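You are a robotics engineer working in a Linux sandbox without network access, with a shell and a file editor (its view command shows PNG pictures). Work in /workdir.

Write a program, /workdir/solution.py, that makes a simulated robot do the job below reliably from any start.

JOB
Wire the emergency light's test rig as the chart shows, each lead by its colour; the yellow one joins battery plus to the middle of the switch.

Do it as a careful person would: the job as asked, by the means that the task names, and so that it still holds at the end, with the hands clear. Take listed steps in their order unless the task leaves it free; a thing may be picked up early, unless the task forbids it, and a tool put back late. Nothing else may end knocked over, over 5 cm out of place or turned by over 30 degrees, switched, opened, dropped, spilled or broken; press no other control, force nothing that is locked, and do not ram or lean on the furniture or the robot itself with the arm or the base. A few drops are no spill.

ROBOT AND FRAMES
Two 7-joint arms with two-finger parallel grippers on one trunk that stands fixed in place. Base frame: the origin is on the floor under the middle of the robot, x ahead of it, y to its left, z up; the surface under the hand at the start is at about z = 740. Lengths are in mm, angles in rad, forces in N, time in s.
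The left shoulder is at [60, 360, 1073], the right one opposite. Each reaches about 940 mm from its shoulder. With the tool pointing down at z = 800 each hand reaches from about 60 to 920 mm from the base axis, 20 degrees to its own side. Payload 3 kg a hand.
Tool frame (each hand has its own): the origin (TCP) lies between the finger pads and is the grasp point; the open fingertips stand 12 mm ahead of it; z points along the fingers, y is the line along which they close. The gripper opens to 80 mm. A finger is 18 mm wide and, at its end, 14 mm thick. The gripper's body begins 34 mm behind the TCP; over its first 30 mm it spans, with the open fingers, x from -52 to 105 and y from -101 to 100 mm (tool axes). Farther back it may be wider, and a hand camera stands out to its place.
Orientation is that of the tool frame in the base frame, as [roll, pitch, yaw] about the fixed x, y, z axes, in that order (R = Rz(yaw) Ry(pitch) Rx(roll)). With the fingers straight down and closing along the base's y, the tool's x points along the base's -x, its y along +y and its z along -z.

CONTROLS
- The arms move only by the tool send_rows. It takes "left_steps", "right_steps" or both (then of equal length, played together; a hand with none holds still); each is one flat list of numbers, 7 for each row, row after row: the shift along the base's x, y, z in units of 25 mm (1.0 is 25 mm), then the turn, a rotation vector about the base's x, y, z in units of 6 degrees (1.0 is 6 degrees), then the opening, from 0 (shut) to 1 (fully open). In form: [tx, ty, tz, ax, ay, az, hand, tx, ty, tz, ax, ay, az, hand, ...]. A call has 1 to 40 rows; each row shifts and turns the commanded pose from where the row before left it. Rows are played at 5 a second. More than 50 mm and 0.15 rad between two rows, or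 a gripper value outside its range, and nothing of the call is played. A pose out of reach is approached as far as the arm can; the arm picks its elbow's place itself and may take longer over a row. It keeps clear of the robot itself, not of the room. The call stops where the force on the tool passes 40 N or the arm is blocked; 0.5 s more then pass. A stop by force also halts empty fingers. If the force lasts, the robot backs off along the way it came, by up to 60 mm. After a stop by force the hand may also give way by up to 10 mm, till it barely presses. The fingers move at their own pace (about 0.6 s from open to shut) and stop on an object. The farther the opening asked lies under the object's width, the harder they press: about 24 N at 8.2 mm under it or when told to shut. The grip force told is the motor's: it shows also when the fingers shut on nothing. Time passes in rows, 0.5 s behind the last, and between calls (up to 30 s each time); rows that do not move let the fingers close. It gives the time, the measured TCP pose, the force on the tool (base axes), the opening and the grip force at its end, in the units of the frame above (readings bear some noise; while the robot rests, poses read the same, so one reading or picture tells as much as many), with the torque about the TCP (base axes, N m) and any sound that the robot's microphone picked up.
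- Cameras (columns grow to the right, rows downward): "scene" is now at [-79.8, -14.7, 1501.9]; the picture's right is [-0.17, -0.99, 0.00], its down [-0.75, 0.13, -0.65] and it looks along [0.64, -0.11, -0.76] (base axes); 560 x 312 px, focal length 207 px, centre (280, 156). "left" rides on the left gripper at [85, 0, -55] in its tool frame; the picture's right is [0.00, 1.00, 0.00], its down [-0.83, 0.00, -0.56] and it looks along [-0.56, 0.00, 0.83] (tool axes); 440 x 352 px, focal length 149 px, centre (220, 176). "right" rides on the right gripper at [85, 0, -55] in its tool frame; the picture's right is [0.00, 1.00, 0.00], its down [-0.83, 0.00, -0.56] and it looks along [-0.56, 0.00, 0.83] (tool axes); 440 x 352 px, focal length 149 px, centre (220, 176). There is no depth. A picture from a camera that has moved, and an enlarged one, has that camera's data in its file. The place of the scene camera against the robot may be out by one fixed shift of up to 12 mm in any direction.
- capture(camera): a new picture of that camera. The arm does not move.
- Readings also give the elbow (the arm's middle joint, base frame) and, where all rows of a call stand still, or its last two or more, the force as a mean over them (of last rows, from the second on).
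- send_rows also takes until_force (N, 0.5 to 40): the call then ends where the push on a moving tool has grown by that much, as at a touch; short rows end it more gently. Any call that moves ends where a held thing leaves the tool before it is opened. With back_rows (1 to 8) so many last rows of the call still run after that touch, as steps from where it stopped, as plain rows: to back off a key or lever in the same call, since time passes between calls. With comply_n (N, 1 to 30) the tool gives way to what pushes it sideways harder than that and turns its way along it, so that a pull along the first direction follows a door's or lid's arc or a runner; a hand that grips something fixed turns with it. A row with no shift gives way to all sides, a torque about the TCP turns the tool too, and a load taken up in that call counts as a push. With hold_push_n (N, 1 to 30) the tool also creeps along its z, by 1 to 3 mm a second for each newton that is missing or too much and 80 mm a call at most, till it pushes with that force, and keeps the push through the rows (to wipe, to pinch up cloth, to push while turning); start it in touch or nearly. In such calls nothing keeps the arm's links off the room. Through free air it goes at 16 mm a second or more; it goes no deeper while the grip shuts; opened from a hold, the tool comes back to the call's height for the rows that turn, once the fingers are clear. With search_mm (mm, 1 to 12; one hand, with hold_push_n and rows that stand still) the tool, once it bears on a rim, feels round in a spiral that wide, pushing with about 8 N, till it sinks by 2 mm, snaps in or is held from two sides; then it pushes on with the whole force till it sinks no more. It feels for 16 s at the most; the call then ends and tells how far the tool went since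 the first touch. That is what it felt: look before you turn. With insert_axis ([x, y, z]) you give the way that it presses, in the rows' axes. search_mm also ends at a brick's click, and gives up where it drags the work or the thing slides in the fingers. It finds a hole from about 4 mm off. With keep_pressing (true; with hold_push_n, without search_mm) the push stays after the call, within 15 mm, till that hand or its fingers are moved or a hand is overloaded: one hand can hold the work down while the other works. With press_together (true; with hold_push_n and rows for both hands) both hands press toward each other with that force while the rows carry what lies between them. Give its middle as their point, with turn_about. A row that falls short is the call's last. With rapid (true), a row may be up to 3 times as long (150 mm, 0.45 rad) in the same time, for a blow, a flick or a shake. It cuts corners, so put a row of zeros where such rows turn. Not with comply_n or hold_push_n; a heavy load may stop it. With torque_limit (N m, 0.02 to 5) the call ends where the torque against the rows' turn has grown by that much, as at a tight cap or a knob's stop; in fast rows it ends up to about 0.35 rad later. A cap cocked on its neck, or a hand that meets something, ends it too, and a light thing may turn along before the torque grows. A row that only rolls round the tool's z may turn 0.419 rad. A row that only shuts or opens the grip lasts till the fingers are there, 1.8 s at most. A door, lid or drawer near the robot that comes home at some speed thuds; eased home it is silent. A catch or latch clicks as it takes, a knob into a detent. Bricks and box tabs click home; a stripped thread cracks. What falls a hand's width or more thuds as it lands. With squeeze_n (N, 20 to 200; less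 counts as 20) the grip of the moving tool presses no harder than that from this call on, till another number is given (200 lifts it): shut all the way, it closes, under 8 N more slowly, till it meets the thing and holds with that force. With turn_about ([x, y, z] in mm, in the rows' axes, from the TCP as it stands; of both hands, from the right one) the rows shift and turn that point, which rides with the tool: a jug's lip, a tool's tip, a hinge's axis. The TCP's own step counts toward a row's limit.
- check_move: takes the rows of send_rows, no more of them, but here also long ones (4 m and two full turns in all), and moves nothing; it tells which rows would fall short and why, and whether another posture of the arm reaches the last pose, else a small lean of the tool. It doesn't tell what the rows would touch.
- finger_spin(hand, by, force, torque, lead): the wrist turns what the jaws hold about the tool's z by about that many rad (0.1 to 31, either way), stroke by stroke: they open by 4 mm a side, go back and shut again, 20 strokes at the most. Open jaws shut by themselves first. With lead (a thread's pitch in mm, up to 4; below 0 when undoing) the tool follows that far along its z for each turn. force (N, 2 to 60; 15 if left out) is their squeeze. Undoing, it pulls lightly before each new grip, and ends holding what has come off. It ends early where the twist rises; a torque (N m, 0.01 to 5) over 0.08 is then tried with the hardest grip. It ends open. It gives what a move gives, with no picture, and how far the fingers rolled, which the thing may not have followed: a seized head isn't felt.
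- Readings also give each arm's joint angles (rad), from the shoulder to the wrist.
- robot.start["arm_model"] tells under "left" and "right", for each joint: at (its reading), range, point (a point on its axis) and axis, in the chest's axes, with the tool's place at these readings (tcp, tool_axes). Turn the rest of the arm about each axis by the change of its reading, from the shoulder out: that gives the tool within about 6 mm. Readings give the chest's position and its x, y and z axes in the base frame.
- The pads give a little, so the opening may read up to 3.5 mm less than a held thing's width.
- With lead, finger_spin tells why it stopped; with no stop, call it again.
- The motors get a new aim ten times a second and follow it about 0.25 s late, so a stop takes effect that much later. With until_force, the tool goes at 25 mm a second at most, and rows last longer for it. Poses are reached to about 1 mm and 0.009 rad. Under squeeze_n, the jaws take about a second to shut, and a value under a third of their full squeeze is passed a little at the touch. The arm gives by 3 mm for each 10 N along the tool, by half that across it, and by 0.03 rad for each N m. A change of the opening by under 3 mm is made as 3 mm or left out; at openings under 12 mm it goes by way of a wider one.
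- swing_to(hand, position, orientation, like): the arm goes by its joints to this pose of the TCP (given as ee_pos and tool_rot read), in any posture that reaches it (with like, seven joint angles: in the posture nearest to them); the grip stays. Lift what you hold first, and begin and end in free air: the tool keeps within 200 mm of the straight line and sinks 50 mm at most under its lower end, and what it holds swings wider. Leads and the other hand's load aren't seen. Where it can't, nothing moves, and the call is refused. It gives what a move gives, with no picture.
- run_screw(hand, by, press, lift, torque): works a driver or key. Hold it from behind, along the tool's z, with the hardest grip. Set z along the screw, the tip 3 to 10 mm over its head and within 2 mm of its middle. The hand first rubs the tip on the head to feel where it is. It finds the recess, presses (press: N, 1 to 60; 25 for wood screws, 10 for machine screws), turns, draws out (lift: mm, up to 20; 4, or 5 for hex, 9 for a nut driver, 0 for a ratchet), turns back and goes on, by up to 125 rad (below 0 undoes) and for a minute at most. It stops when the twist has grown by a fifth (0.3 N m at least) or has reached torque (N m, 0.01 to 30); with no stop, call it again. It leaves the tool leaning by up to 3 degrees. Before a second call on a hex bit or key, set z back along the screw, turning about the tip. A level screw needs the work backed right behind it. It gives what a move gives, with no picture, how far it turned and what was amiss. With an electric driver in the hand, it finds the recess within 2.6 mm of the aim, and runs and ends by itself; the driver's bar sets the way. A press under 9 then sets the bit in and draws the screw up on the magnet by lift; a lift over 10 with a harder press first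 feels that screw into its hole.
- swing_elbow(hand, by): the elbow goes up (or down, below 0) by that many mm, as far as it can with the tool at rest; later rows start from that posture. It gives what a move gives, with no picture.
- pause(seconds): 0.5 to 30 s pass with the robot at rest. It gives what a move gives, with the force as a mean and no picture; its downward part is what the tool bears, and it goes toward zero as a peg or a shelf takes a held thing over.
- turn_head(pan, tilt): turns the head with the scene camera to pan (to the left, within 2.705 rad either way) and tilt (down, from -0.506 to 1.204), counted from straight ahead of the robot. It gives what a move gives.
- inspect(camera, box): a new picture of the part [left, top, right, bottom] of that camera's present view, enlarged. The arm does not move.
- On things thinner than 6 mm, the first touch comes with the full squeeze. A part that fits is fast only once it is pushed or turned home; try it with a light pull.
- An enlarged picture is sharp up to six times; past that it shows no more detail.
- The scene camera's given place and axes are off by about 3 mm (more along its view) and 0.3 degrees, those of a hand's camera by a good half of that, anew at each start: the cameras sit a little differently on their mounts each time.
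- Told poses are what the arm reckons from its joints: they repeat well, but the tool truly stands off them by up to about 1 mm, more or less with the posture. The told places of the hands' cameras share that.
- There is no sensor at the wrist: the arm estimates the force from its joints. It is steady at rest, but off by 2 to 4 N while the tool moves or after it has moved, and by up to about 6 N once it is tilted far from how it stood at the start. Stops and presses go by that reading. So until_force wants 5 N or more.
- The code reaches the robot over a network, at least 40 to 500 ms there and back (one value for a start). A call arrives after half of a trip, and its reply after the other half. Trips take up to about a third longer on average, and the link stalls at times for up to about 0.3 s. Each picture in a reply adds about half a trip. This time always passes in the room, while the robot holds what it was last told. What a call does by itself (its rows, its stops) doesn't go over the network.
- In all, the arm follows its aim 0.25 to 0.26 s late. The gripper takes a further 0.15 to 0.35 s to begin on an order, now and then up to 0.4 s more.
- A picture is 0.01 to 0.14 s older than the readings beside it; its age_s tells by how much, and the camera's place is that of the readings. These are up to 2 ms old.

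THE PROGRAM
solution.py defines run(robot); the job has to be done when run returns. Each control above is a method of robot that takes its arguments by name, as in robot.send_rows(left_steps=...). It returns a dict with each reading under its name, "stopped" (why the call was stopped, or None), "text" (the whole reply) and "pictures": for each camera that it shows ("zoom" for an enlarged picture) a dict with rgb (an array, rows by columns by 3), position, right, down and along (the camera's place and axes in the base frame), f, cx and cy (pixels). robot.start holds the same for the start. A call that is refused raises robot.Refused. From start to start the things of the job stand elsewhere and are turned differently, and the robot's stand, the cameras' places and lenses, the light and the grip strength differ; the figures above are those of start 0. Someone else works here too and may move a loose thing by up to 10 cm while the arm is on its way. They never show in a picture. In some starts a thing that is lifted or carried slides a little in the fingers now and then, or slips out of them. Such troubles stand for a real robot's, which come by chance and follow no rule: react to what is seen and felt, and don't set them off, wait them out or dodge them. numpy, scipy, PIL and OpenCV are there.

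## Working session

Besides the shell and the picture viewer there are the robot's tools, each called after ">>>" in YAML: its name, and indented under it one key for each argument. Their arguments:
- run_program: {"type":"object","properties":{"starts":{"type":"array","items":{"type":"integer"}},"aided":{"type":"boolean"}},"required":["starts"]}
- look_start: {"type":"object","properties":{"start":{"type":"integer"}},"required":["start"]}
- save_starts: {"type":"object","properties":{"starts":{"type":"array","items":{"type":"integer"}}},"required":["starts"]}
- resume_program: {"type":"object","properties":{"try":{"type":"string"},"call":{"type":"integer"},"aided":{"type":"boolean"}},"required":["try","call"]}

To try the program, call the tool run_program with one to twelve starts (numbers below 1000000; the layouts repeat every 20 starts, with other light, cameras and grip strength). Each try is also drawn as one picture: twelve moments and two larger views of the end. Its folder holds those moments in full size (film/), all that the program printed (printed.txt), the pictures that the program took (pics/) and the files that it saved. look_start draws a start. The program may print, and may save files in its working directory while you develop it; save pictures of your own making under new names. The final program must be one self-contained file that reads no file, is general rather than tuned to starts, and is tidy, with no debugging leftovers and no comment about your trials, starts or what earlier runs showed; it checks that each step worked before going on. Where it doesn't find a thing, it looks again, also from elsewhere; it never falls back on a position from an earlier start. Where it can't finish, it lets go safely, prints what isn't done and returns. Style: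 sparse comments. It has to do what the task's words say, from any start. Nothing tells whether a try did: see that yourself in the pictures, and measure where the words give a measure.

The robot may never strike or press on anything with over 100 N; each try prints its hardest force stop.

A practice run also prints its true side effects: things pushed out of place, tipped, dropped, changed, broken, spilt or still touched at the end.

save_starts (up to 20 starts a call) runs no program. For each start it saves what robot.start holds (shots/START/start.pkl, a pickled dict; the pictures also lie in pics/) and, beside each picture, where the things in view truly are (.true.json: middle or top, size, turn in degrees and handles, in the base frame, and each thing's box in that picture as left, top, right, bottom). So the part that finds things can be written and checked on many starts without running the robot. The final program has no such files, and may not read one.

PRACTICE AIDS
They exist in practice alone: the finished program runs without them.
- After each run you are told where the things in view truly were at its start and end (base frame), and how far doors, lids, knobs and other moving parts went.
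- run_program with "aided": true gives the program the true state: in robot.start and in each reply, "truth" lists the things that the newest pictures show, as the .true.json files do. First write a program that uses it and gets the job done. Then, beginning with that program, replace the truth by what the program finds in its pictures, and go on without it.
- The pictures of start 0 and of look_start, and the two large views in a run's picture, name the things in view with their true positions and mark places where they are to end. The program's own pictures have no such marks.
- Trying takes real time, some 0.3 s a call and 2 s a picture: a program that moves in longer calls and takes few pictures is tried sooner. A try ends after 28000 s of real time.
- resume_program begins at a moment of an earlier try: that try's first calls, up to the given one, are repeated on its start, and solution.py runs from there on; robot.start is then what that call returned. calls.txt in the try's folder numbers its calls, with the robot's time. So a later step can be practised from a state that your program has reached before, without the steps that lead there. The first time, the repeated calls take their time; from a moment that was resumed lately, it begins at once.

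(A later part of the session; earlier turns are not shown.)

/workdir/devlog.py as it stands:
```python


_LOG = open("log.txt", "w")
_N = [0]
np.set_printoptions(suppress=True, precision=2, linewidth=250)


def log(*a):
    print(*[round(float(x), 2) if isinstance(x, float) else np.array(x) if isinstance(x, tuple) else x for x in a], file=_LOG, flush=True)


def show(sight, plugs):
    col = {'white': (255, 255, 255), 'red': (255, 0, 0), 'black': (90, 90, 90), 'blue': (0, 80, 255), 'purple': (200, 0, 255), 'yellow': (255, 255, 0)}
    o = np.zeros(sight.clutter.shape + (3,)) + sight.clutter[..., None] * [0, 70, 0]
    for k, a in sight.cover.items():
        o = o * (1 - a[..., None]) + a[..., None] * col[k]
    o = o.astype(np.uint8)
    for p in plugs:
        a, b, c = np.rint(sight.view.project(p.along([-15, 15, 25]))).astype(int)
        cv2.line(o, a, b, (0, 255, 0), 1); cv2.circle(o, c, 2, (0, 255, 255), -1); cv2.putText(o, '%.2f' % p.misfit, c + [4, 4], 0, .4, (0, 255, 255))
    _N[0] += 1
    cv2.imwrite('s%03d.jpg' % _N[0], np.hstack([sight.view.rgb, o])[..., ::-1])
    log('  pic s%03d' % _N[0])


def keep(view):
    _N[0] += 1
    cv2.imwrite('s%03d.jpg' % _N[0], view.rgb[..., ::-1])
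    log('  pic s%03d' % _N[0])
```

View /workdir/pics/m.png

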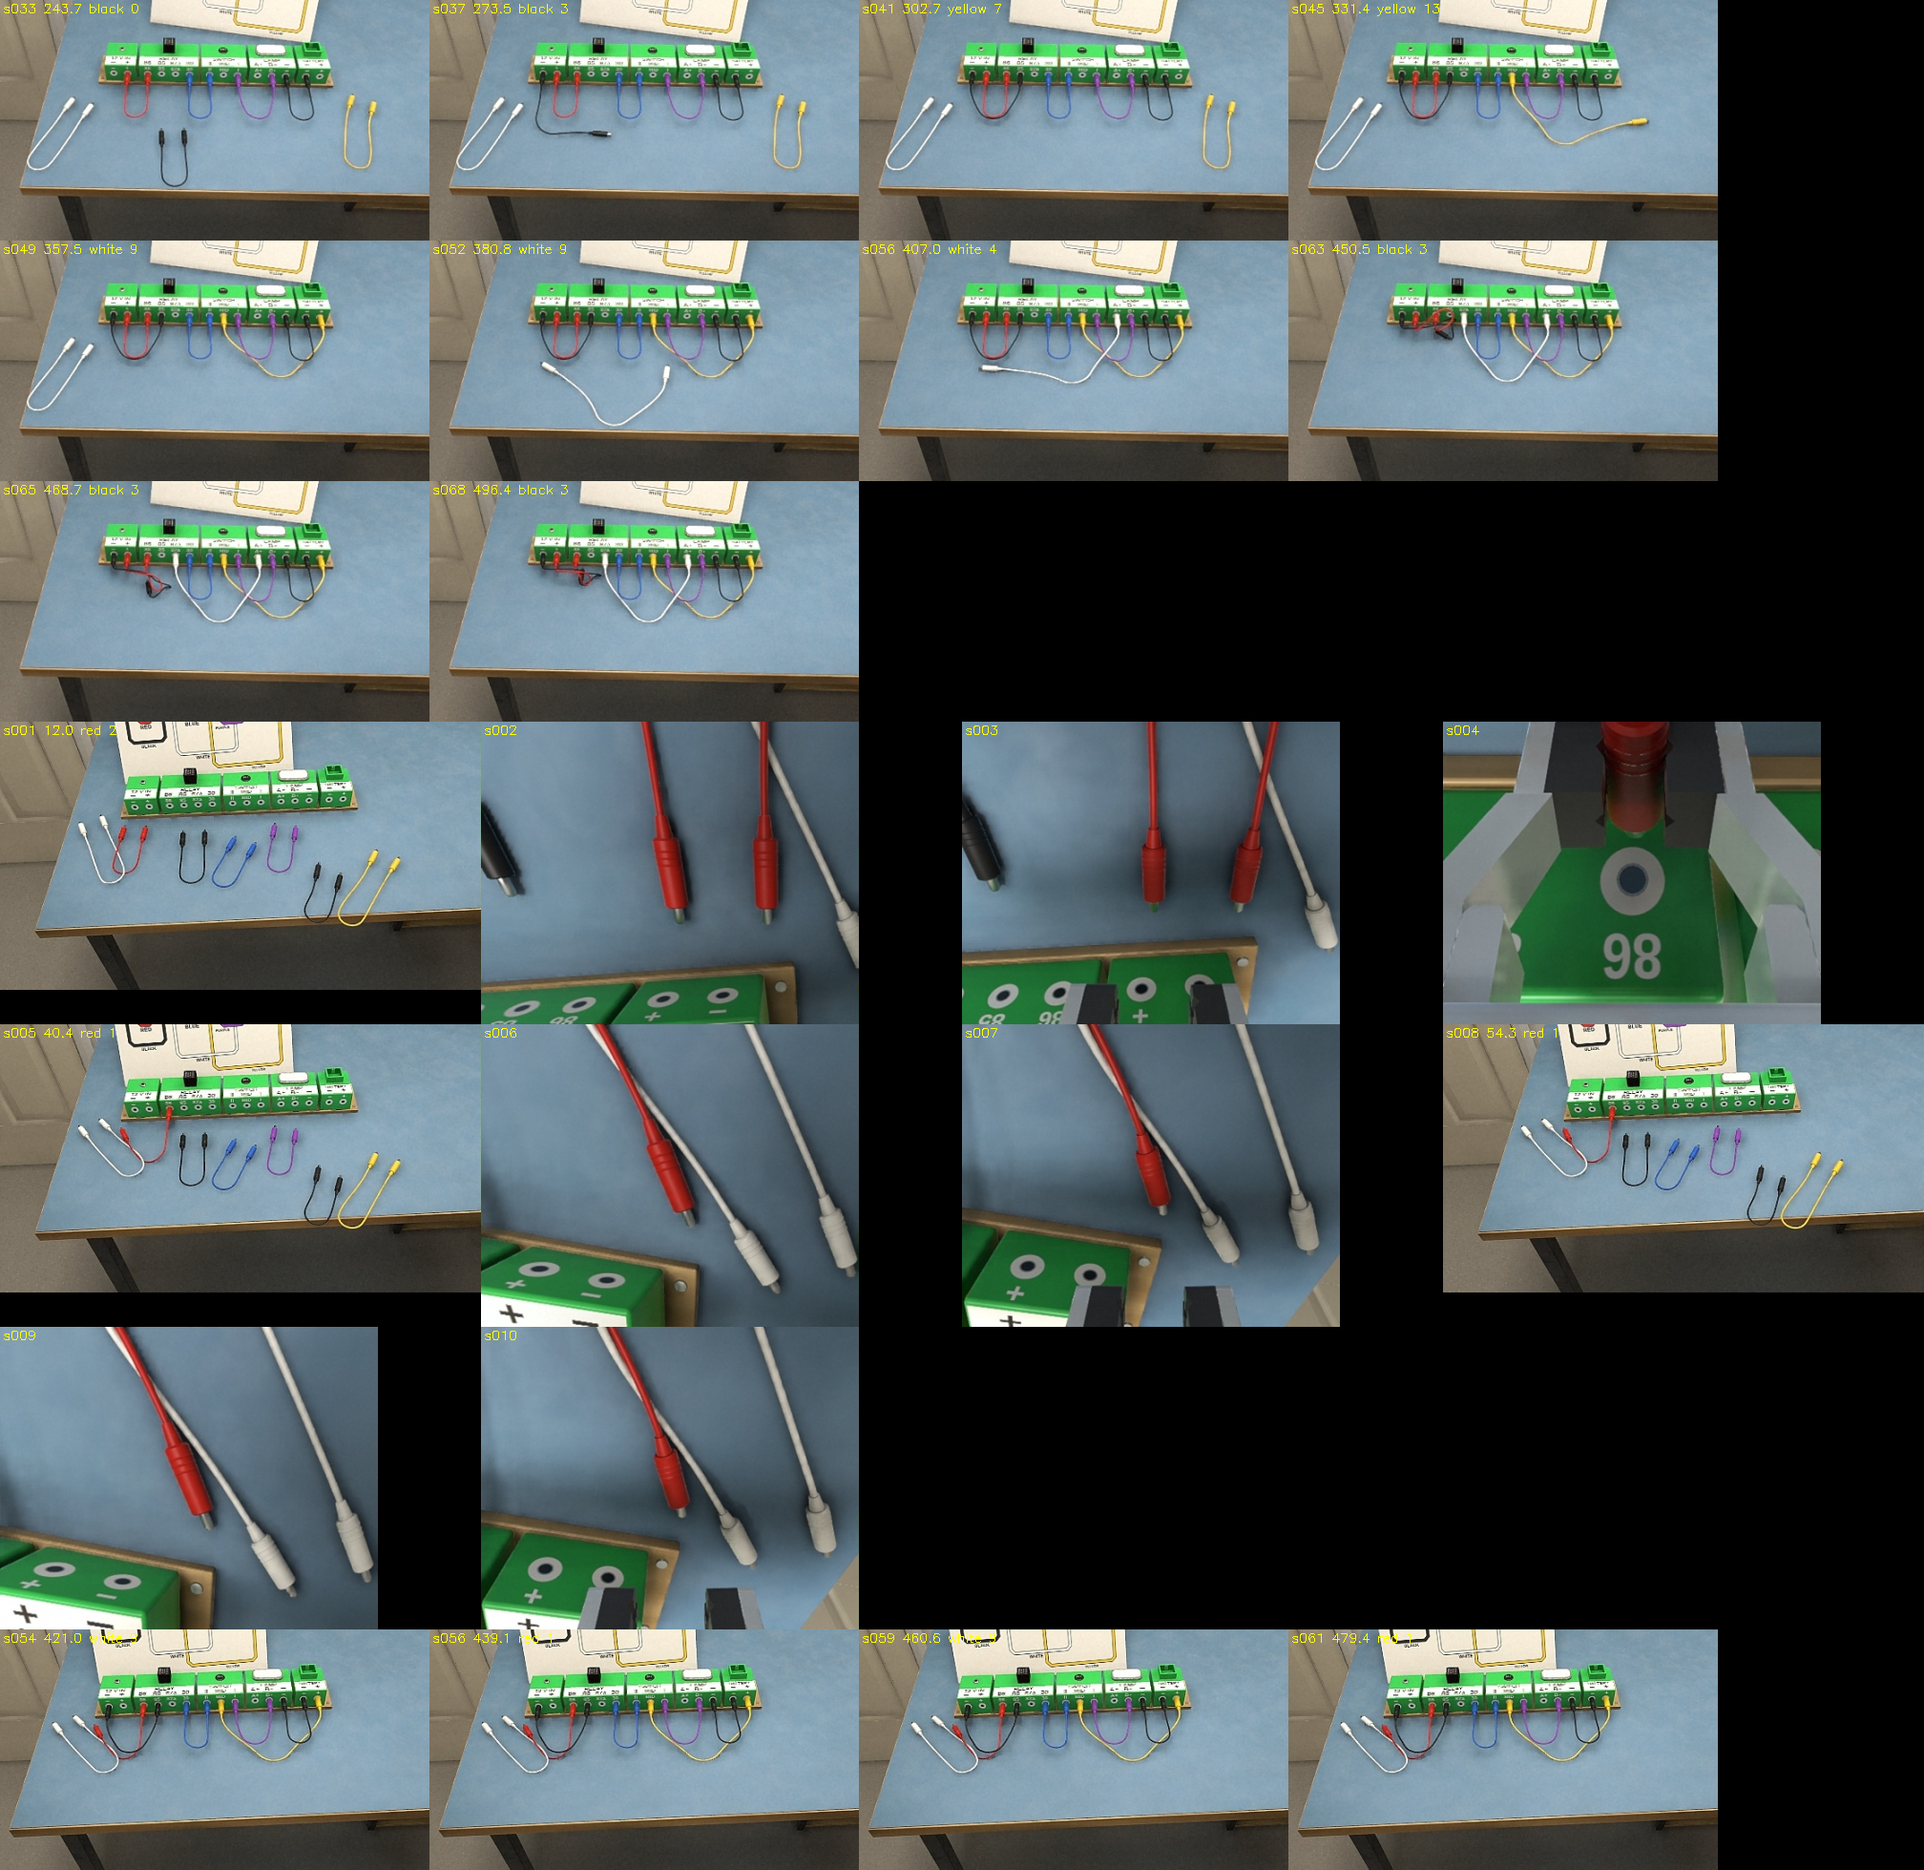

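```bash
cd /workdir && ls && cat build.sh && wc -l src/*.py && cat src/a_base.py src/b_rig.py
```

```text
build.sh
dev.py
devlog.py
exp.py
lib0.py
mont.py
pics
rep.py
runs
seq.py
shots
sol_dev.py
solution.py
src
start0
t1.py
t10.py
t2.py
t3.py
t4.py
t5.py
t6.py
t7.py
t8.py
t9.py
cd /workdir; cat src/[a-e]_*.py devlog.py > solution.py; cat src/[a-e]_*.py > sol_dev.py; printf '\ndef log(*a): pass\ndef show(*a): pass\ndef keep(*a): pass\n' >> sol_dev.py; python -m pyflakes solution.py 2>/dev/null; python -c "import sol_dev"
  227 src/a_base.py
   92 src/b_rig.py
  176 src/c_plugs.py
  108 src/d_grasp.py
  389 src/e_job.py
  992 total
"""Wire the emergency light's test rig. Lengths are in mm, angles in rad."""
import itertools
from dataclasses import dataclass, replace

import cv2
import numpy as np
from scipy import ndimage
from scipy.optimize import least_squares
from scipy.sparse import csr_matrix
from scipy.sparse.csgraph import dijkstra
from scipy.spatial.transform import Rotation

TABLE = 740.0
UP = np.array([0.0, 0.0, 1.0])
HANDS = ("left", "right")
SIDE = {"left": 1, "right": -1}

# The rig: sockets from left to right, measured from the middle of its face.
SOCKET_U = np.array([0, 32, 78, 110, 142, 174, 220, 252, 284, 330, 362, 394, 440, 472]) - 236.0
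SOCKET_Z = TABLE + 36
RIG_HALF = 270.0


class Trouble(Exception):
    """A step did not work."""


def unit(v):
    return v / np.linalg.norm(v, axis=-1, keepdims=True)


def wrap(angle):
    return (angle + np.pi) % (2 * np.pi) - np.pi


def heading(yaw, pitch=0.0):
    return np.array([np.cos(yaw) * np.cos(pitch), np.sin(yaw) * np.cos(pitch), np.sin(pitch)])


def across(yaw):
    return heading(yaw + np.pi / 2)


def level(place, z):
    return np.array([place[0], place[1], z])


def apart(a, b):
    return np.linalg.norm((np.asarray(a) - b)[..., :2], axis=-1)


def disc(radius):
    return cv2.getStructuringElement(cv2.MORPH_ELLIPSE, (2 * int(radius) + 1,) * 2)


def fingers_down(yaw):
    """Tool orientation whose camera looks toward this yaw."""
    return np.column_stack([-heading(yaw), across(yaw), -UP])


class View:
    """A picture with its camera."""

    def __init__(self, picture, shift=0.0):
        self.rgb = np.ascontiguousarray(picture["rgb"])
        self.eye = np.array(picture["position"], float) + shift
        self.axes = np.array([picture[k] for k in ("right", "down", "along")], float)
        self.f = float(picture["f"])
        self.centre = np.array([picture["cx"], picture["cy"]], float) - 0.5
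        self.size = np.array(self.rgb.shape[1::-1])

    def project(self, points):
        local = (np.asarray(points) - self.eye) @ self.axes.T
        return self.centre + self.f * local[..., :2] / np.maximum(local[..., 2:], 1e-3)

    def ray(self, pixels):
        flat = (np.asarray(pixels, float) - self.centre) / self.f
        return flat @ self.axes[:2] + self.axes[2]

    def on_level(self, pixels, z):
        rays = self.ray(pixels)
        return self.eye + rays * ((z - self.eye[2]) / np.minimum(rays[..., 2:], -1e-3))

    def sees(self, points, margin=0):
        pixels = self.project(points)
        return np.all((pixels >= margin) & (pixels <= self.size - 1 - margin), axis=-1)

    def sample(self, points, image=None):
        """The picture's values at a 2D array of places."""
        pixels = self.project(points).astype(np.float32)
        image = self.rgb if image is None else image
        return cv2.remap(image, pixels[..., 0], pixels[..., 1], cv2.INTER_LINEAR)


def crossing(views, places):
    """The point nearest to the rays from these views through these places."""
    rays = [unit(place - view.eye) for view, place in zip(views, places)]
    flats = [np.eye(3) - np.outer(ray, ray) for ray in rays]
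    return np.linalg.solve(sum(flats), sum(flat @ view.eye for flat, view in zip(flats, views)))


def lattice(origin, down, right, rows, columns):
    return origin + np.asarray(rows)[:, None, None] * down + np.asarray(columns)[None, :, None] * right


def peaks(score, spacing, least):
    """Rows and columns of the local maxima, best first, to a fraction of a cell."""
    found = np.argwhere((score == ndimage.maximum_filter(score, spacing)) & (score > least))
    found = found[np.all((found > 0) & (found < np.array(score.shape) - 1), axis=1)]
    result = []
    for r, c in sorted(found, key=lambda rc: -score[tuple(rc)]):
        result.append((r + vertex(*score[r - 1:r + 2, c]), c + vertex(*score[r, c - 1:c + 2])))
    return np.array(result).reshape(-1, 2)


def vertex(before, top, after):
    return 0.5 * (before - after) / min(before - 2 * top + after, -1e-9)


class Body:
    """The robot's arms and cameras."""

    def __init__(self, robot):
        self.robot = robot
        self.state = robot.start
        self.heard = ""
        self.opening = {hand: 80.0 for hand in HANDS}
        self.lens = {name: View(p) for name, p in robot.start["pictures"].items()}
        self.shift = {name: np.zeros(3) for name in self.lens}
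        self.mount = {}
        for hand in HANDS:
            turn = self.turn(hand)
            self.mount[hand] = ((self.lens[hand].eye - self.place(hand)) @ turn, self.lens[hand].axes @ turn)

    def place(self, hand):
        return np.array(self.state[hand + "_ee_pos"], float)

    def turn(self, hand):
        return Rotation.from_euler("xyz", self.state[hand + "_tool_rot"]).as_matrix()

    def yaw(self, hand):
        """The tool's yaw, counted within the range of this wrist."""
        forward, middle = -self.turn(hand)[:, 0], -0.6 * SIDE[hand]
        return middle + wrap(np.arctan2(forward[1], forward[0]) - middle)

    def width(self, hand):
        return self.state[hand + "_opening"]

    def force(self, hand):
        return np.array(self.state[hand + "_force"], float)

    def rows(self, hand, path, speed):
        """Rows through the (place, yaw) points of a path, fingers down, at about this speed in mm/s."""
        place, yaw, rows = self.place(hand), self.yaw(hand), []
        lean = Rotation.from_matrix(fingers_down(yaw) @ self.turn(hand).T).as_rotvec()
        for goal, goal_yaw in path:
            spin = np.zeros(3) if goal_yaw is None else lean + (goal_yaw - yaw) * UP
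            count = int(np.ceil(max(np.linalg.norm(goal - place) / (speed / 5), np.linalg.norm(spin) / 0.14, 1)))
            rows += [[*(goal - place) / count / 25, *np.degrees(spin) / count / 6, self.opening[hand] / 80]] * count
            place = goal
            if goal_yaw is not None:
                yaw, lean = goal_yaw, np.zeros(3)
        return rows

    def play(self, rows, **options):
        count = max(len(r) for r in rows.values())
        rows = {hand: r + [[0] * 6 + r[-1][6:]] * (count - len(r)) for hand, r in rows.items()}
        for first in range(0, count, 40):
            steps = {hand + "_steps": np.ravel(r[first:first + 40]).astype(float).tolist() for hand, r in rows.items()}
            self.state = self.robot.send_rows(**steps, **options)
            self.heard += str(self.state.get("heard") or "")
            if self.state.get("heard") or self.state["stopped"]: log("   *", self.state["t"], self.state.get("heard"), str(self.state["stopped"])[:110])
            if self.state["stopped"]:
                break
        return self.state

    def follow(self, hand, path, speed=200.0, **options):
        return self.play({hand: self.rows(hand, path, speed)}, **options)

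    def go(self, hand, place, yaw=None, speed=200.0, **options):
        return self.follow(hand, [(place, yaw)], speed, **options)

    def grip(self, hand, opening):
        self.opening[hand] = opening
        return self.play({hand: [[0] * 6 + [opening / 80]]})

    def look(self, camera, at=None, zoom=1.0):
        """A picture, enlarged about the place `at` if one is given."""
        lens, shift = self.lens[camera], self.shift[camera]
        if camera in HANDS:
            turn = self.turn(camera)
            lens.eye = self.place(camera) + turn @ self.mount[camera][0]
            lens.axes = self.mount[camera][1] @ turn.T
            shift = turn @ shift
        if at is None:
            return View(self.robot.capture(camera=camera)["pictures"][camera], shift)
        size = lens.size / zoom
        corner = np.clip(lens.project(at) - size / 2, 0, lens.size - size)
        box = [float(v) for v in (*corner, *(corner + size))]
        return View(self.robot.inspect(camera=camera, box=box)["pictures"]["zoom"], shift)

    def take_posture(self, hand, joints):
        try:
            self.state = self.robot.swing_to(hand=hand, position=list(self.state[hand + "_ee_pos"]),
                                             orientation=list(self.state[hand + "_tool_rot"]), like=list(joints))
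        except self.robot.Refused:
            pass

    def turn_head(self, pan, tilt):
        self.state = self.robot.turn_head(pan=pan, tilt=tilt)
        self.lens["scene"] = View(self.robot.capture(camera="scene")["pictures"]["scene"])

    def centre_camera(self, hand):
        """Find the hand camera's sideways offset from the mirror symmetry of the fingers."""
        self.shift[hand] = np.zeros(3)
        self.shift[hand][1] = -mirror_line(self.look(hand, self.place(hand), 3.5), self.place(hand))


def mirror_line(view, middle, cell=0.2):
    patch = view.sample(lattice(middle, view.axes[1], view.axes[0], np.arange(-12, 12, cell), np.arange(-38, 38.01, cell)))
    edges = cv2.Sobel(cv2.GaussianBlur(np.log(patch.astype(np.float32).mean(axis=2) + 8), (0, 0), 2), -1, 1, 0)
    margin = int(10 / cell)
    score = cv2.matchTemplate(edges, -edges[:, margin:-margin][:, ::-1].copy(), cv2.TM_CCORR_NORMED)[0]
    best = 1 + np.argmax(score[1:-1])
    return (best + vertex(*score[best - 1:best + 2]) - margin) * cell / 2


@dataclass
class Rig:
    """The middle of the row of sockets, and the yaw in which plugs go in."""
    middle: np.ndarray
    yaw: float

    def point(self, u, v, z=None):
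        """The place u to the right of the middle and v in front of the face."""
        u, v = np.broadcast_arrays(u, v)
        place = self.middle - u[..., None] * across(self.yaw) - v[..., None] * heading(self.yaw)
        if z is not None:
            place[..., 2] = z
        return place

    def local(self, points):
        offset = np.asarray(points) - self.middle
        return -offset @ across(self.yaw), -offset @ heading(self.yaw)

    def socket(self, index):
        return self.point(SOCKET_U[index], 0.0)


def greenness(rgb):
    rgb = rgb.astype(np.float32)
    return (rgb[..., 1] - np.maximum(rgb[..., 0], rgb[..., 2])) / (rgb[..., 1] + 20)


def rough_rig(view):
    """The rig's pose to a few cm, from its green blocks."""
    grid = lattice(np.array([0, 0, SOCKET_Z + 12]), heading(0), across(0),
                   np.arange(250, 1150, 4.0), np.arange(-750, 750, 4.0))
    green = greenness(view.sample(grid)) > 0.3
    labels, count = ndimage.label(ndimage.binary_dilation(green, iterations=6))
    if count:
        areas = ndimage.sum(green, labels, range(1, count + 1))
        points = grid[green & (labels == 1 + np.argmax(areas))][:, :2]
        long_way = np.linalg.eigh(np.cov(points.T))[1][:, 1] if len(points) > 300 else None
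        if long_way is not None:
            yaw = np.arctan(-long_way[0] / long_way[1])
            left = np.percentile(points @ across(yaw)[:2], [1, 99])
            front = np.percentile(points @ heading(yaw)[:2], 2) + 28
            if abs(np.ptp(left) - 505) < 70:
                return Rig(front * heading(yaw) + left.mean() * across(yaw) + SOCKET_Z * UP, yaw)
    return None


def find_rings(view, rig, u_range, half_height, cell=0.5):
    """Pixels of the sockets' rings on the rig's face."""
    radius = np.hypot(*np.mgrid[-11:11.01:cell, -11:11.01:cell])
    template = cv2.GaussianBlur(((radius > 3.5) & (radius < 8)).astype(np.float32), (0, 0), 0.6 / cell)
    right = -across(rig.yaw)
    rows, columns = np.arange(-half_height - 11, half_height + 11, cell), np.arange(u_range[0] - 11, u_range[1] + 11, cell)
    red = view.sample(lattice(rig.middle, UP, right, rows, columns))[..., 0].astype(np.float32)
    score = cv2.matchTemplate(red, template, cv2.TM_CCOEFF_NORMED)
    found = peaks(score, int(12 / cell), 0.62) * cell
    places = rig.middle + (found[:, :1] - half_height) * UP + (found[:, 1:] + u_range[0]) * right
    return view.project(places[view.sees(places, 8)])


def fit_rig(views, guess, slack):
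    """The rig's pose from its sockets' rings, or None."""
    rings = [(view, pixel) for view in views for pixel in find_rings(view, guess, (-236 - slack, 236 + slack), slack)]
    if len(rings) < 5:
        return None
    spots = np.array([view.on_level(pixel, SOCKET_Z) for view, pixel in rings])
    best = (0, None, None)
    for a, b in itertools.permutations(spots, 2):
        gap = a - b
        yaw = np.arctan2(-gap[0], gap[1])
        if np.linalg.norm(gap) < 90 or abs(wrap(yaw - guess.yaw)) > 0.2:
            continue
        u, v = Rig(a, yaw).local(spots)
        for own in SOCKET_U[np.abs(SOCKET_U - guess.local(a)[0]) < slack]:
            miss = np.hypot((u + own)[:, None] - SOCKET_U, v[:, None])
            merit = np.sum(np.maximum(0, 1 - (miss.min(1) / 6) ** 2))
            if merit > best[0]:
                best = (merit, Rig(a + own * across(yaw), yaw), miss)
    merit, rig, miss = best
    if merit < 4.5:
        return None
    matches = [(*ring, row.argmin()) for ring, row in zip(rings, miss) if row.min() < 6]

    def errors(x):
        trial = Rig(x[:3], x[3])
        seen = [(view.project(trial.socket(k)) - pixel) * np.linalg.norm(view.eye - trial.socket(k)) / view.f
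                for view, pixel, k in matches]
        return np.append(np.ravel(seen), 0.1 * (x[2] - SOCKET_Z))

    x = least_squares(errors, [*rig.middle, rig.yaw], loss="soft_l1", f_scale=0.3).x
    return Rig(x[:3], x[3])
```

```bash
cd /workdir && cat src/c_plugs.py src/d_grasp.py
```

```text
# Log colour of each lead against the bench: brightness, red over blue, green over both.
TINTS = {
    "white": (0.66, 0.45, -0.02), "red": (-0.36, 1.36, -0.46), "black": (-0.74, 0.24, -0.01),
    "blue": (-0.62, -0.61, -0.05), "purple": (-0.38, 0.08, -0.64), "yellow": (-0.04, 1.5, 0.42),
}
PLUG_RADIUS, PLUG_HALF, PIN_TIP = 6.0, 15.0, 25.0
LYING = TABLE + PLUG_RADIUS


@dataclass
class Plug:
    """The middle of a plug's body and the way its pin points."""
    colour: str
    middle: np.ndarray
    yaw: float
    pitch: float = 0.0
    misfit: float = 0.0

    def along(self, distance):
        return self.middle + np.multiply.outer(distance, heading(self.yaw, self.pitch))

    def lies_flat(self):
        return self.middle[2] < LYING + 5 and abs(self.pitch) < 0.15


def log_colour(rgb):
    r, g, b = np.log(cv2.GaussianBlur(rgb.astype(np.float32), (0, 0), 0.7) + 8).transpose(2, 0, 1)
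    return np.dstack([(r + g + b) / 3, r - b, g - (r + b) / 2])


def bench_tint(view, rig):
    zone = rig.point(*np.meshgrid(np.arange(-280, 280, 5.0), np.arange(30, 260, 5.0)), TABLE)
    return np.median(view.sample(zone, log_colour(view.rgb))[view.sees(zone)], axis=0)


def smooth_step(x, low, high):
    return np.clip((x - low) / (high - low), 0, 1).astype(np.float32)


class Sight:
    """A view, with how much of each pixel is covered by each lead's colour or by anything at all."""

    def __init__(self, view, bench):
        self.view = view
        colour = log_colour(view.rgb)
        bare = ((np.abs(colour[..., 1] - bench[1]) < 0.13) & (np.abs(colour[..., 2] - bench[2]) < 0.08)).astype(np.float32)
        pixels_per_mm = view.f / (view.eye[2] - TABLE)
        reach = np.clip(9 * pixels_per_mm, 6, 30)
        self.bench = cv2.morphologyEx(bare, cv2.MORPH_OPEN, np.ones((3, 3)))
        bare *= colour[..., 0] > cv2.GaussianBlur(colour[..., 0], (0, 0), reach / 2) - 0.12
        total, weight = 1e-5 * bench[0], 1e-5
        for sigma, share in ((reach, 1.0), (3 * reach, 0.05)):
            total = total + share * cv2.GaussianBlur(bare * colour[..., 0], (0, 0), sigma)
            weight = weight + share * cv2.GaussianBlur(bare, (0, 0), sigma)
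        colour[..., 0] -= total / weight
        colour[..., 1:] -= bench[1:]
        scale = np.array([0.55, 1.0, 1.5], np.float32)
        colour *= scale
        tints = np.array(list(TINTS.values()), np.float32) * scale
        amount = np.clip(colour @ tints.T / np.sum(tints ** 2, axis=1), 0, 2.2)
        off = np.linalg.norm(colour[..., None, :] - amount[..., None] * tints, axis=-1)
        nearest = off.argmin(axis=-1)
        # Close up, contact shadows are dark enough to pass for black.
        amount[..., list(TINTS).index("black")] -= 0.4 * smooth_step(pixels_per_mm, 1.0, 1.7)
        self.cover = {name: smooth_step(amount[..., k], 0.25, 0.65) * (nearest == k) * smooth_step(off[..., k], 0.55, 0.4)
                      for k, name in enumerate(TINTS)}
        self.cover["black"] = cv2.morphologyEx(self.cover["black"], cv2.MORPH_CLOSE, disc(2 * pixels_per_mm))
        self.clutter = np.maximum(sum(self.cover.values()), smooth_step(np.hypot(colour[..., 1], colour[..., 2]), 0.2, 0.35))


def outline_distance(plug, eye, rays):
    """How far rays pass outside the coloured part of a plug, and where along its axis."""
    axis = heading(plug.yaw, plug.pitch)
    offset = eye - plug.middle
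    cos = rays @ axis
    sin = np.sqrt(np.maximum(1 - cos ** 2, 1e-4))
    aside = np.abs(rays @ np.cross(axis, offset)) / sin
    along = (offset @ axis - cos * (rays @ offset)) / sin ** 2

    def barrel(first, last, radius):
        bulge = np.sqrt(np.maximum(radius ** 2 - aside ** 2, 0)) * np.abs(cos)
        return np.maximum(aside - radius, np.maximum(first - along, along - last) * sin - bulge)

    sleeve = barrel(-PIN_TIP, -PLUG_HALF, np.interp(along, [-PIN_TIP, -PLUG_HALF], [2.7, 4.0]))
    coloured = np.minimum(np.minimum(barrel(-PLUG_HALF, PLUG_HALF, PLUG_RADIUS), sleeve), barrel(-60, 0, 1.9))
    return coloured, barrel(0, PIN_TIP, 3.0), along


def fit_plug(sights, plug, free_height=False):
    """Fit a plug's outline to what the sights show, flat on the bench or in any attitude."""
    def posed(x):
        height, pitch = x[3:] if free_height else (plug.middle[2], plug.pitch)
        return Plug(plug.colour, np.array([x[0], x[1], height]), wrap(x[2]), pitch)

    x = np.array([*plug.middle[:2], plug.yaw, plug.middle[2], plug.pitch][:5 if free_height else 3])
    for softness in (1.3, 0.7):
        now, data = posed(x), []
        for sight in sights:
            view, axis = sight.view, heading(now.yaw, now.pitch)
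            places = lattice(now.middle, axis, unit(np.cross(axis, view.eye - now.middle)),
                             np.arange(-38, 38, 1.5), np.arange(-11, 11.1, 1.0))
            cover, clutter = view.sample(places, sight.cover[plug.colour]), view.sample(places, sight.clutter)
            rays = unit(places - view.eye)
            coloured, pin, along = outline_distance(now, view.eye, rays)
            weight = view.sees(places) * (1 - 0.85 * smooth_step(clutter - cover, 0.3, 0.7))
            weight *= np.where((pin < 1) & (coloured > 0), 0.35 if plug.colour in ("black", "white") else 1.0, 1.0)
            weight *= np.where(along < -28, 0.6, 1.0)
            blur = np.hypot(softness, 0.5 * np.linalg.norm(view.eye - now.middle) / view.f)
            data.append((view.eye, rays.reshape(-1, 3), cover.ravel(), weight.ravel(), blur))

        def errors(y):
            trial = posed(y)
            parts = [weight * (0.5 - 0.5 * np.tanh(outline_distance(trial, eye, rays)[0] / blur) - cover)
                     for eye, rays, cover, weight, blur in data]
            return np.concatenate([*parts, 0.05 * (y[3:4] - LYING), 1.0 * y[4:]])

        x = x + least_squares(lambda step: errors(x + step), np.zeros(len(x)), x_scale=[1, 1, 0.05, 1, 0.05][:len(x)],
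                              ftol=1e-3, max_nfev=15).x
    result = posed(x)
    result.misfit = np.sum(errors(x) ** 2) / max(sum(np.sum(weight ** 2 * cover) for _, _, cover, weight, _ in data), 1)
    return result


def plug_kernels(cell):
    a, b = np.mgrid[-21:21.01:cell, -21:21.01:cell]
    for yaw in np.arange(0, np.pi, np.pi / 12):
        along, aside = np.abs(a * np.cos(yaw) + b * np.sin(yaw)), np.abs(b * np.cos(yaw) - a * np.sin(yaw))
        body, flank = (along < 14) & (aside < 4.6), (along < 14) & (aside > 9) & (aside < 13)
        yield yaw, (body / body.sum() - 0.8 * flank / flank.sum()).astype(np.float32)


def find_plugs(sight, colour, near, reach, cell=1.5):
    """The plugs of one colour that seem to lie on the bench near a place, likeliest first."""
    view, span = sight.view, np.arange(-reach - 30, reach + 30, cell)
    places = lattice(level(near, LYING), heading(0), across(0), span, span)
    seen = view.sees(places)
    if not seen.any():
        return []
    box = ndimage.find_objects(seen.astype(int))[0]
    places, seen = places[box], seen[box]
    on_bench = cv2.morphologyEx(view.sample(places, sight.bench), cv2.MORPH_CLOSE, disc(22 / cell)) > 0.5
    cover = view.sample(places, sight.cover[colour])
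    yaws, kernels = zip(*plug_kernels(cell))
    scores = np.array([cv2.filter2D(cover, -1, kernel) for kernel in kernels])
    plugs = []
    for r, c in np.rint(peaks(scores.max(axis=0) * seen * on_bench, 9, 0.42)[:12]).astype(int):
        if any(np.linalg.norm(p.middle - places[r, c]) < 10 for p in plugs):
            continue
        yaw = yaws[scores[:, r, c].argmax()]
        best = min((fit_plug([sight], Plug(colour, places[r, c] + 2 * heading(way), way)) for way in (yaw, yaw + np.pi)),
                   key=lambda p: p.misfit)
        if best.misfit < 0.3 and view.sees(best.along([-28, 22])).all() and apart(best.middle, near) < reach:
            plugs.append(best)
    return distinct(plugs, 10)


def distinct(plugs, gap):
    plugs = sorted(plugs, key=lambda p: p.misfit)
    return [p for k, p in enumerate(plugs) if all(apart(p.middle, q.middle) > gap for q in plugs[:k])]


def cable_costs(sight, colour, ends, cell=2.0):
    """For each pair of ends, how hard it is to get from one to the other along a cable of this colour."""
    view = sight.view
    spots = view.on_level(view.project(np.array(ends)), LYING)
    low, high = spots.min(axis=0) - [220, 220, 0], spots.max(axis=0) + 220
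    places = lattice(low, heading(0), across(0), *(np.arange(0, size, cell) for size in (high - low)[:2]))
    own = smooth_step(cv2.dilate(view.sample(places, sight.cover[colour]), disc(1)), 0.05, 0.3)
    toll = np.minimum(15 - 14 * own, 15 - 9 * view.sample(places, sight.clutter)).ravel()
    index = np.arange(toll.size).reshape(places.shape[:2])
    a = np.concatenate([index[:-1].ravel(), index[:, :-1].ravel()])
    b = np.concatenate([index[1:].ravel(), index[:, 1:].ravel()])
    nodes = [index[tuple(np.rint((spot - low)[:2] / cell).astype(int))] for spot in spots]
    return dijkstra(csr_matrix((toll[a] + toll[b], (a, b)), (toll.size,) * 2), False, nodes)[:, nodes]


GRASP_Z, HIGH_GRASP_Z = TABLE + 14.2, TABLE + 16.2
CARRY_Z, HOVER_Z, VIEW_Z = TABLE + 66, TABLE + 92, TABLE + 125
REACH = 775.0
PAD_HALF, FINGER = 9.0, 14.0
# The underside of the gripper and its camera: ahead of the TCP, and to its left.
PALM = np.array([(a, b) for a in (-16, 16) for b in np.linspace(-100, 100, 9)] + [(-70, -20), (-70, 20)], float)


def shoulder(hand):
    return np.array([60.0, 360.0 * SIDE[hand], 1073.0])


def reaches(hand, place):
    return apart(place, shoulder(hand)) < REACH


def within_reach(hand, place):
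    offset = level(place - shoulder(hand), 0)
    return place - offset * max(0.0, 1 - REACH / np.linalg.norm(offset))


def nearest_hand(place):
    return min(HANDS, key=lambda hand: apart(place, shoulder(hand)))


def wrist_yaw(hand, place, yaw):
    """This yaw as the wrist can take it at a place, or None."""
    offset = place - shoulder(hand)
    bearing = np.arctan2(offset[1], offset[0])
    for choice in (wrap(yaw), wrap(yaw) - SIDE[hand] * 2 * np.pi):
        if max(-3.8 + SIDE[hand] * bearing, -3.5) < SIDE[hand] * choice < min(2.15 + SIDE[hand] * bearing, 2.4):
            return choice
    return None


def clears_rig(rig, place, yaw):
    u, v = rig.local(place + PALM[:, :1] * heading(yaw) + PALM[:, 1:] * across(yaw))
    return np.all((v > 3) | (np.abs(u) > RIG_HALF + 10))


@dataclass
class Grasp:
    """`entry` is where the fingers come down, counted from `place` along the tool's yaw."""
    hand: str
    place: np.ndarray
    yaw: float
    reverse: bool
    direct: bool
    cost: float
    opening: float = 24.0
    entry: float = 0.0


def possible_grasps(rig, plug, socket, hands=HANDS):
    """Grasps that reach and clear the rig. Direct ones can take the plug on to its socket."""
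    grasps = []
    for hand, reverse, skew, offset in itertools.product(hands, (False, True), (0, -0.25, 0.25, -0.5, 0.5), (-3, 1, -7, -10)):
        place = level(plug.along(offset), GRASP_Z if plug.lies_flat() else max(GRASP_Z, plug.along(offset)[2] + 6))
        yaw = wrist_yaw(hand, place, plug.yaw + skew + np.pi * reverse)
        if yaw is None or not reaches(hand, place) or not clears_rig(rig, place, yaw):
            continue
        direct = plug.lies_flat() and not reverse and reaches(hand, rig.point(SOCKET_U[socket], 15))
        stretch = max(apart(p, shoulder(hand)) for p in (place, rig.socket(socket)))
        cost = 500 * (not direct) + 100 * reverse + 120 * skew ** 2 + 0.6 * abs(offset + 3) + 0.05 * stretch
        grasps.append(Grasp(hand, place, yaw, reverse, direct, cost, 24 + 16 * abs(skew)))
    return sorted(grasps, key=lambda g: g.cost)


def obstacles(sights, plug, places):
    """How surely something other than the plug is at these places: every sight has to allow it."""
    result = 1.0
    for sight in sights:
        view = sight.view
        coloured, pin, along = outline_distance(plug, view.eye, unit(places - view.eye))
        own = ((coloured < 1.5) & (along > -35)) | (pin < 2)
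        other = view.sample(places, sight.clutter) - own * view.sample(places, sight.cover[plug.colour])
        hidden = own & (places[..., 2] < plug.middle[2]) | ~view.sees(places)
        result = np.minimum(result, np.where(hidden, 1.0, other * (pin > 2) * ((coloured > 1.5) | (coloured < -1.5))))
    return result


def plan_grasp(rig, sights, plug, grasps, cell=1.5):
    """The grasp, with its opening and way in, that meets the least of what lies around the plug."""
    span = np.arange(-66, 66, cell)
    floor = lattice(level(plug.middle, TABLE if plug.lies_flat() else max(TABLE, plug.middle[2] - PLUG_RADIUS)), heading(plug.yaw), across(plug.yaw), span, span)
    beside = (np.abs(span)[None, :] > PLUG_RADIUS + 2) * cell ** 2
    lying = obstacles(sights, plug, floor + 2 * UP) * beside
    raised = obstacles(sights, plug, floor + 9 * UP) * beside
    tall = np.max([raised] + [obstacles(sights, plug, floor + z * UP) * cell ** 2 for z in (15, 21, 27, 33, 39)], axis=0)
    best = None
    for grasp, narrower, entry in itertools.product(grasps, (0, 5), (0, -12, 12, -24, 24, -36, 36)):
        if best is not None and grasp.cost > best.cost:
            break
        x, y = (floor - grasp.place) @ heading(grasp.yaw), np.abs((floor - grasp.place) @ across(grasp.yaw))
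        half = (grasp.opening - narrower) / 2
        fingers = (y > half - 1) & (y < half + FINGER + 1)
        landing = fingers & (np.abs(x - entry) < PAD_HALF + 1.5)
        swept = fingers & (x > min(entry, 0) - PAD_HALF) & (x < max(entry, 0) + PAD_HALF)
        pinched = (y < half) & (np.abs(x) < PAD_HALF + 1)
        cables = lying[pinched | swept].sum()
        cost = (grasp.cost + narrower + 0.15 * abs(entry) + 3 * (entry != 0) + 0.5 * tall[landing].sum()
                + 0.15 * raised[swept].sum() + 0.6 * raised[pinched].sum() + 0.1 * cables)
        if (best is None or cost < best.cost) and clears_rig(rig, grasp.place + entry * heading(grasp.yaw), grasp.yaw):
            place = level(grasp.place, max(grasp.place[2], HIGH_GRASP_Z if cables > 12 else GRASP_Z))
            best = replace(grasp, place=place, cost=cost, opening=2 * half, entry=entry)
    return best
```

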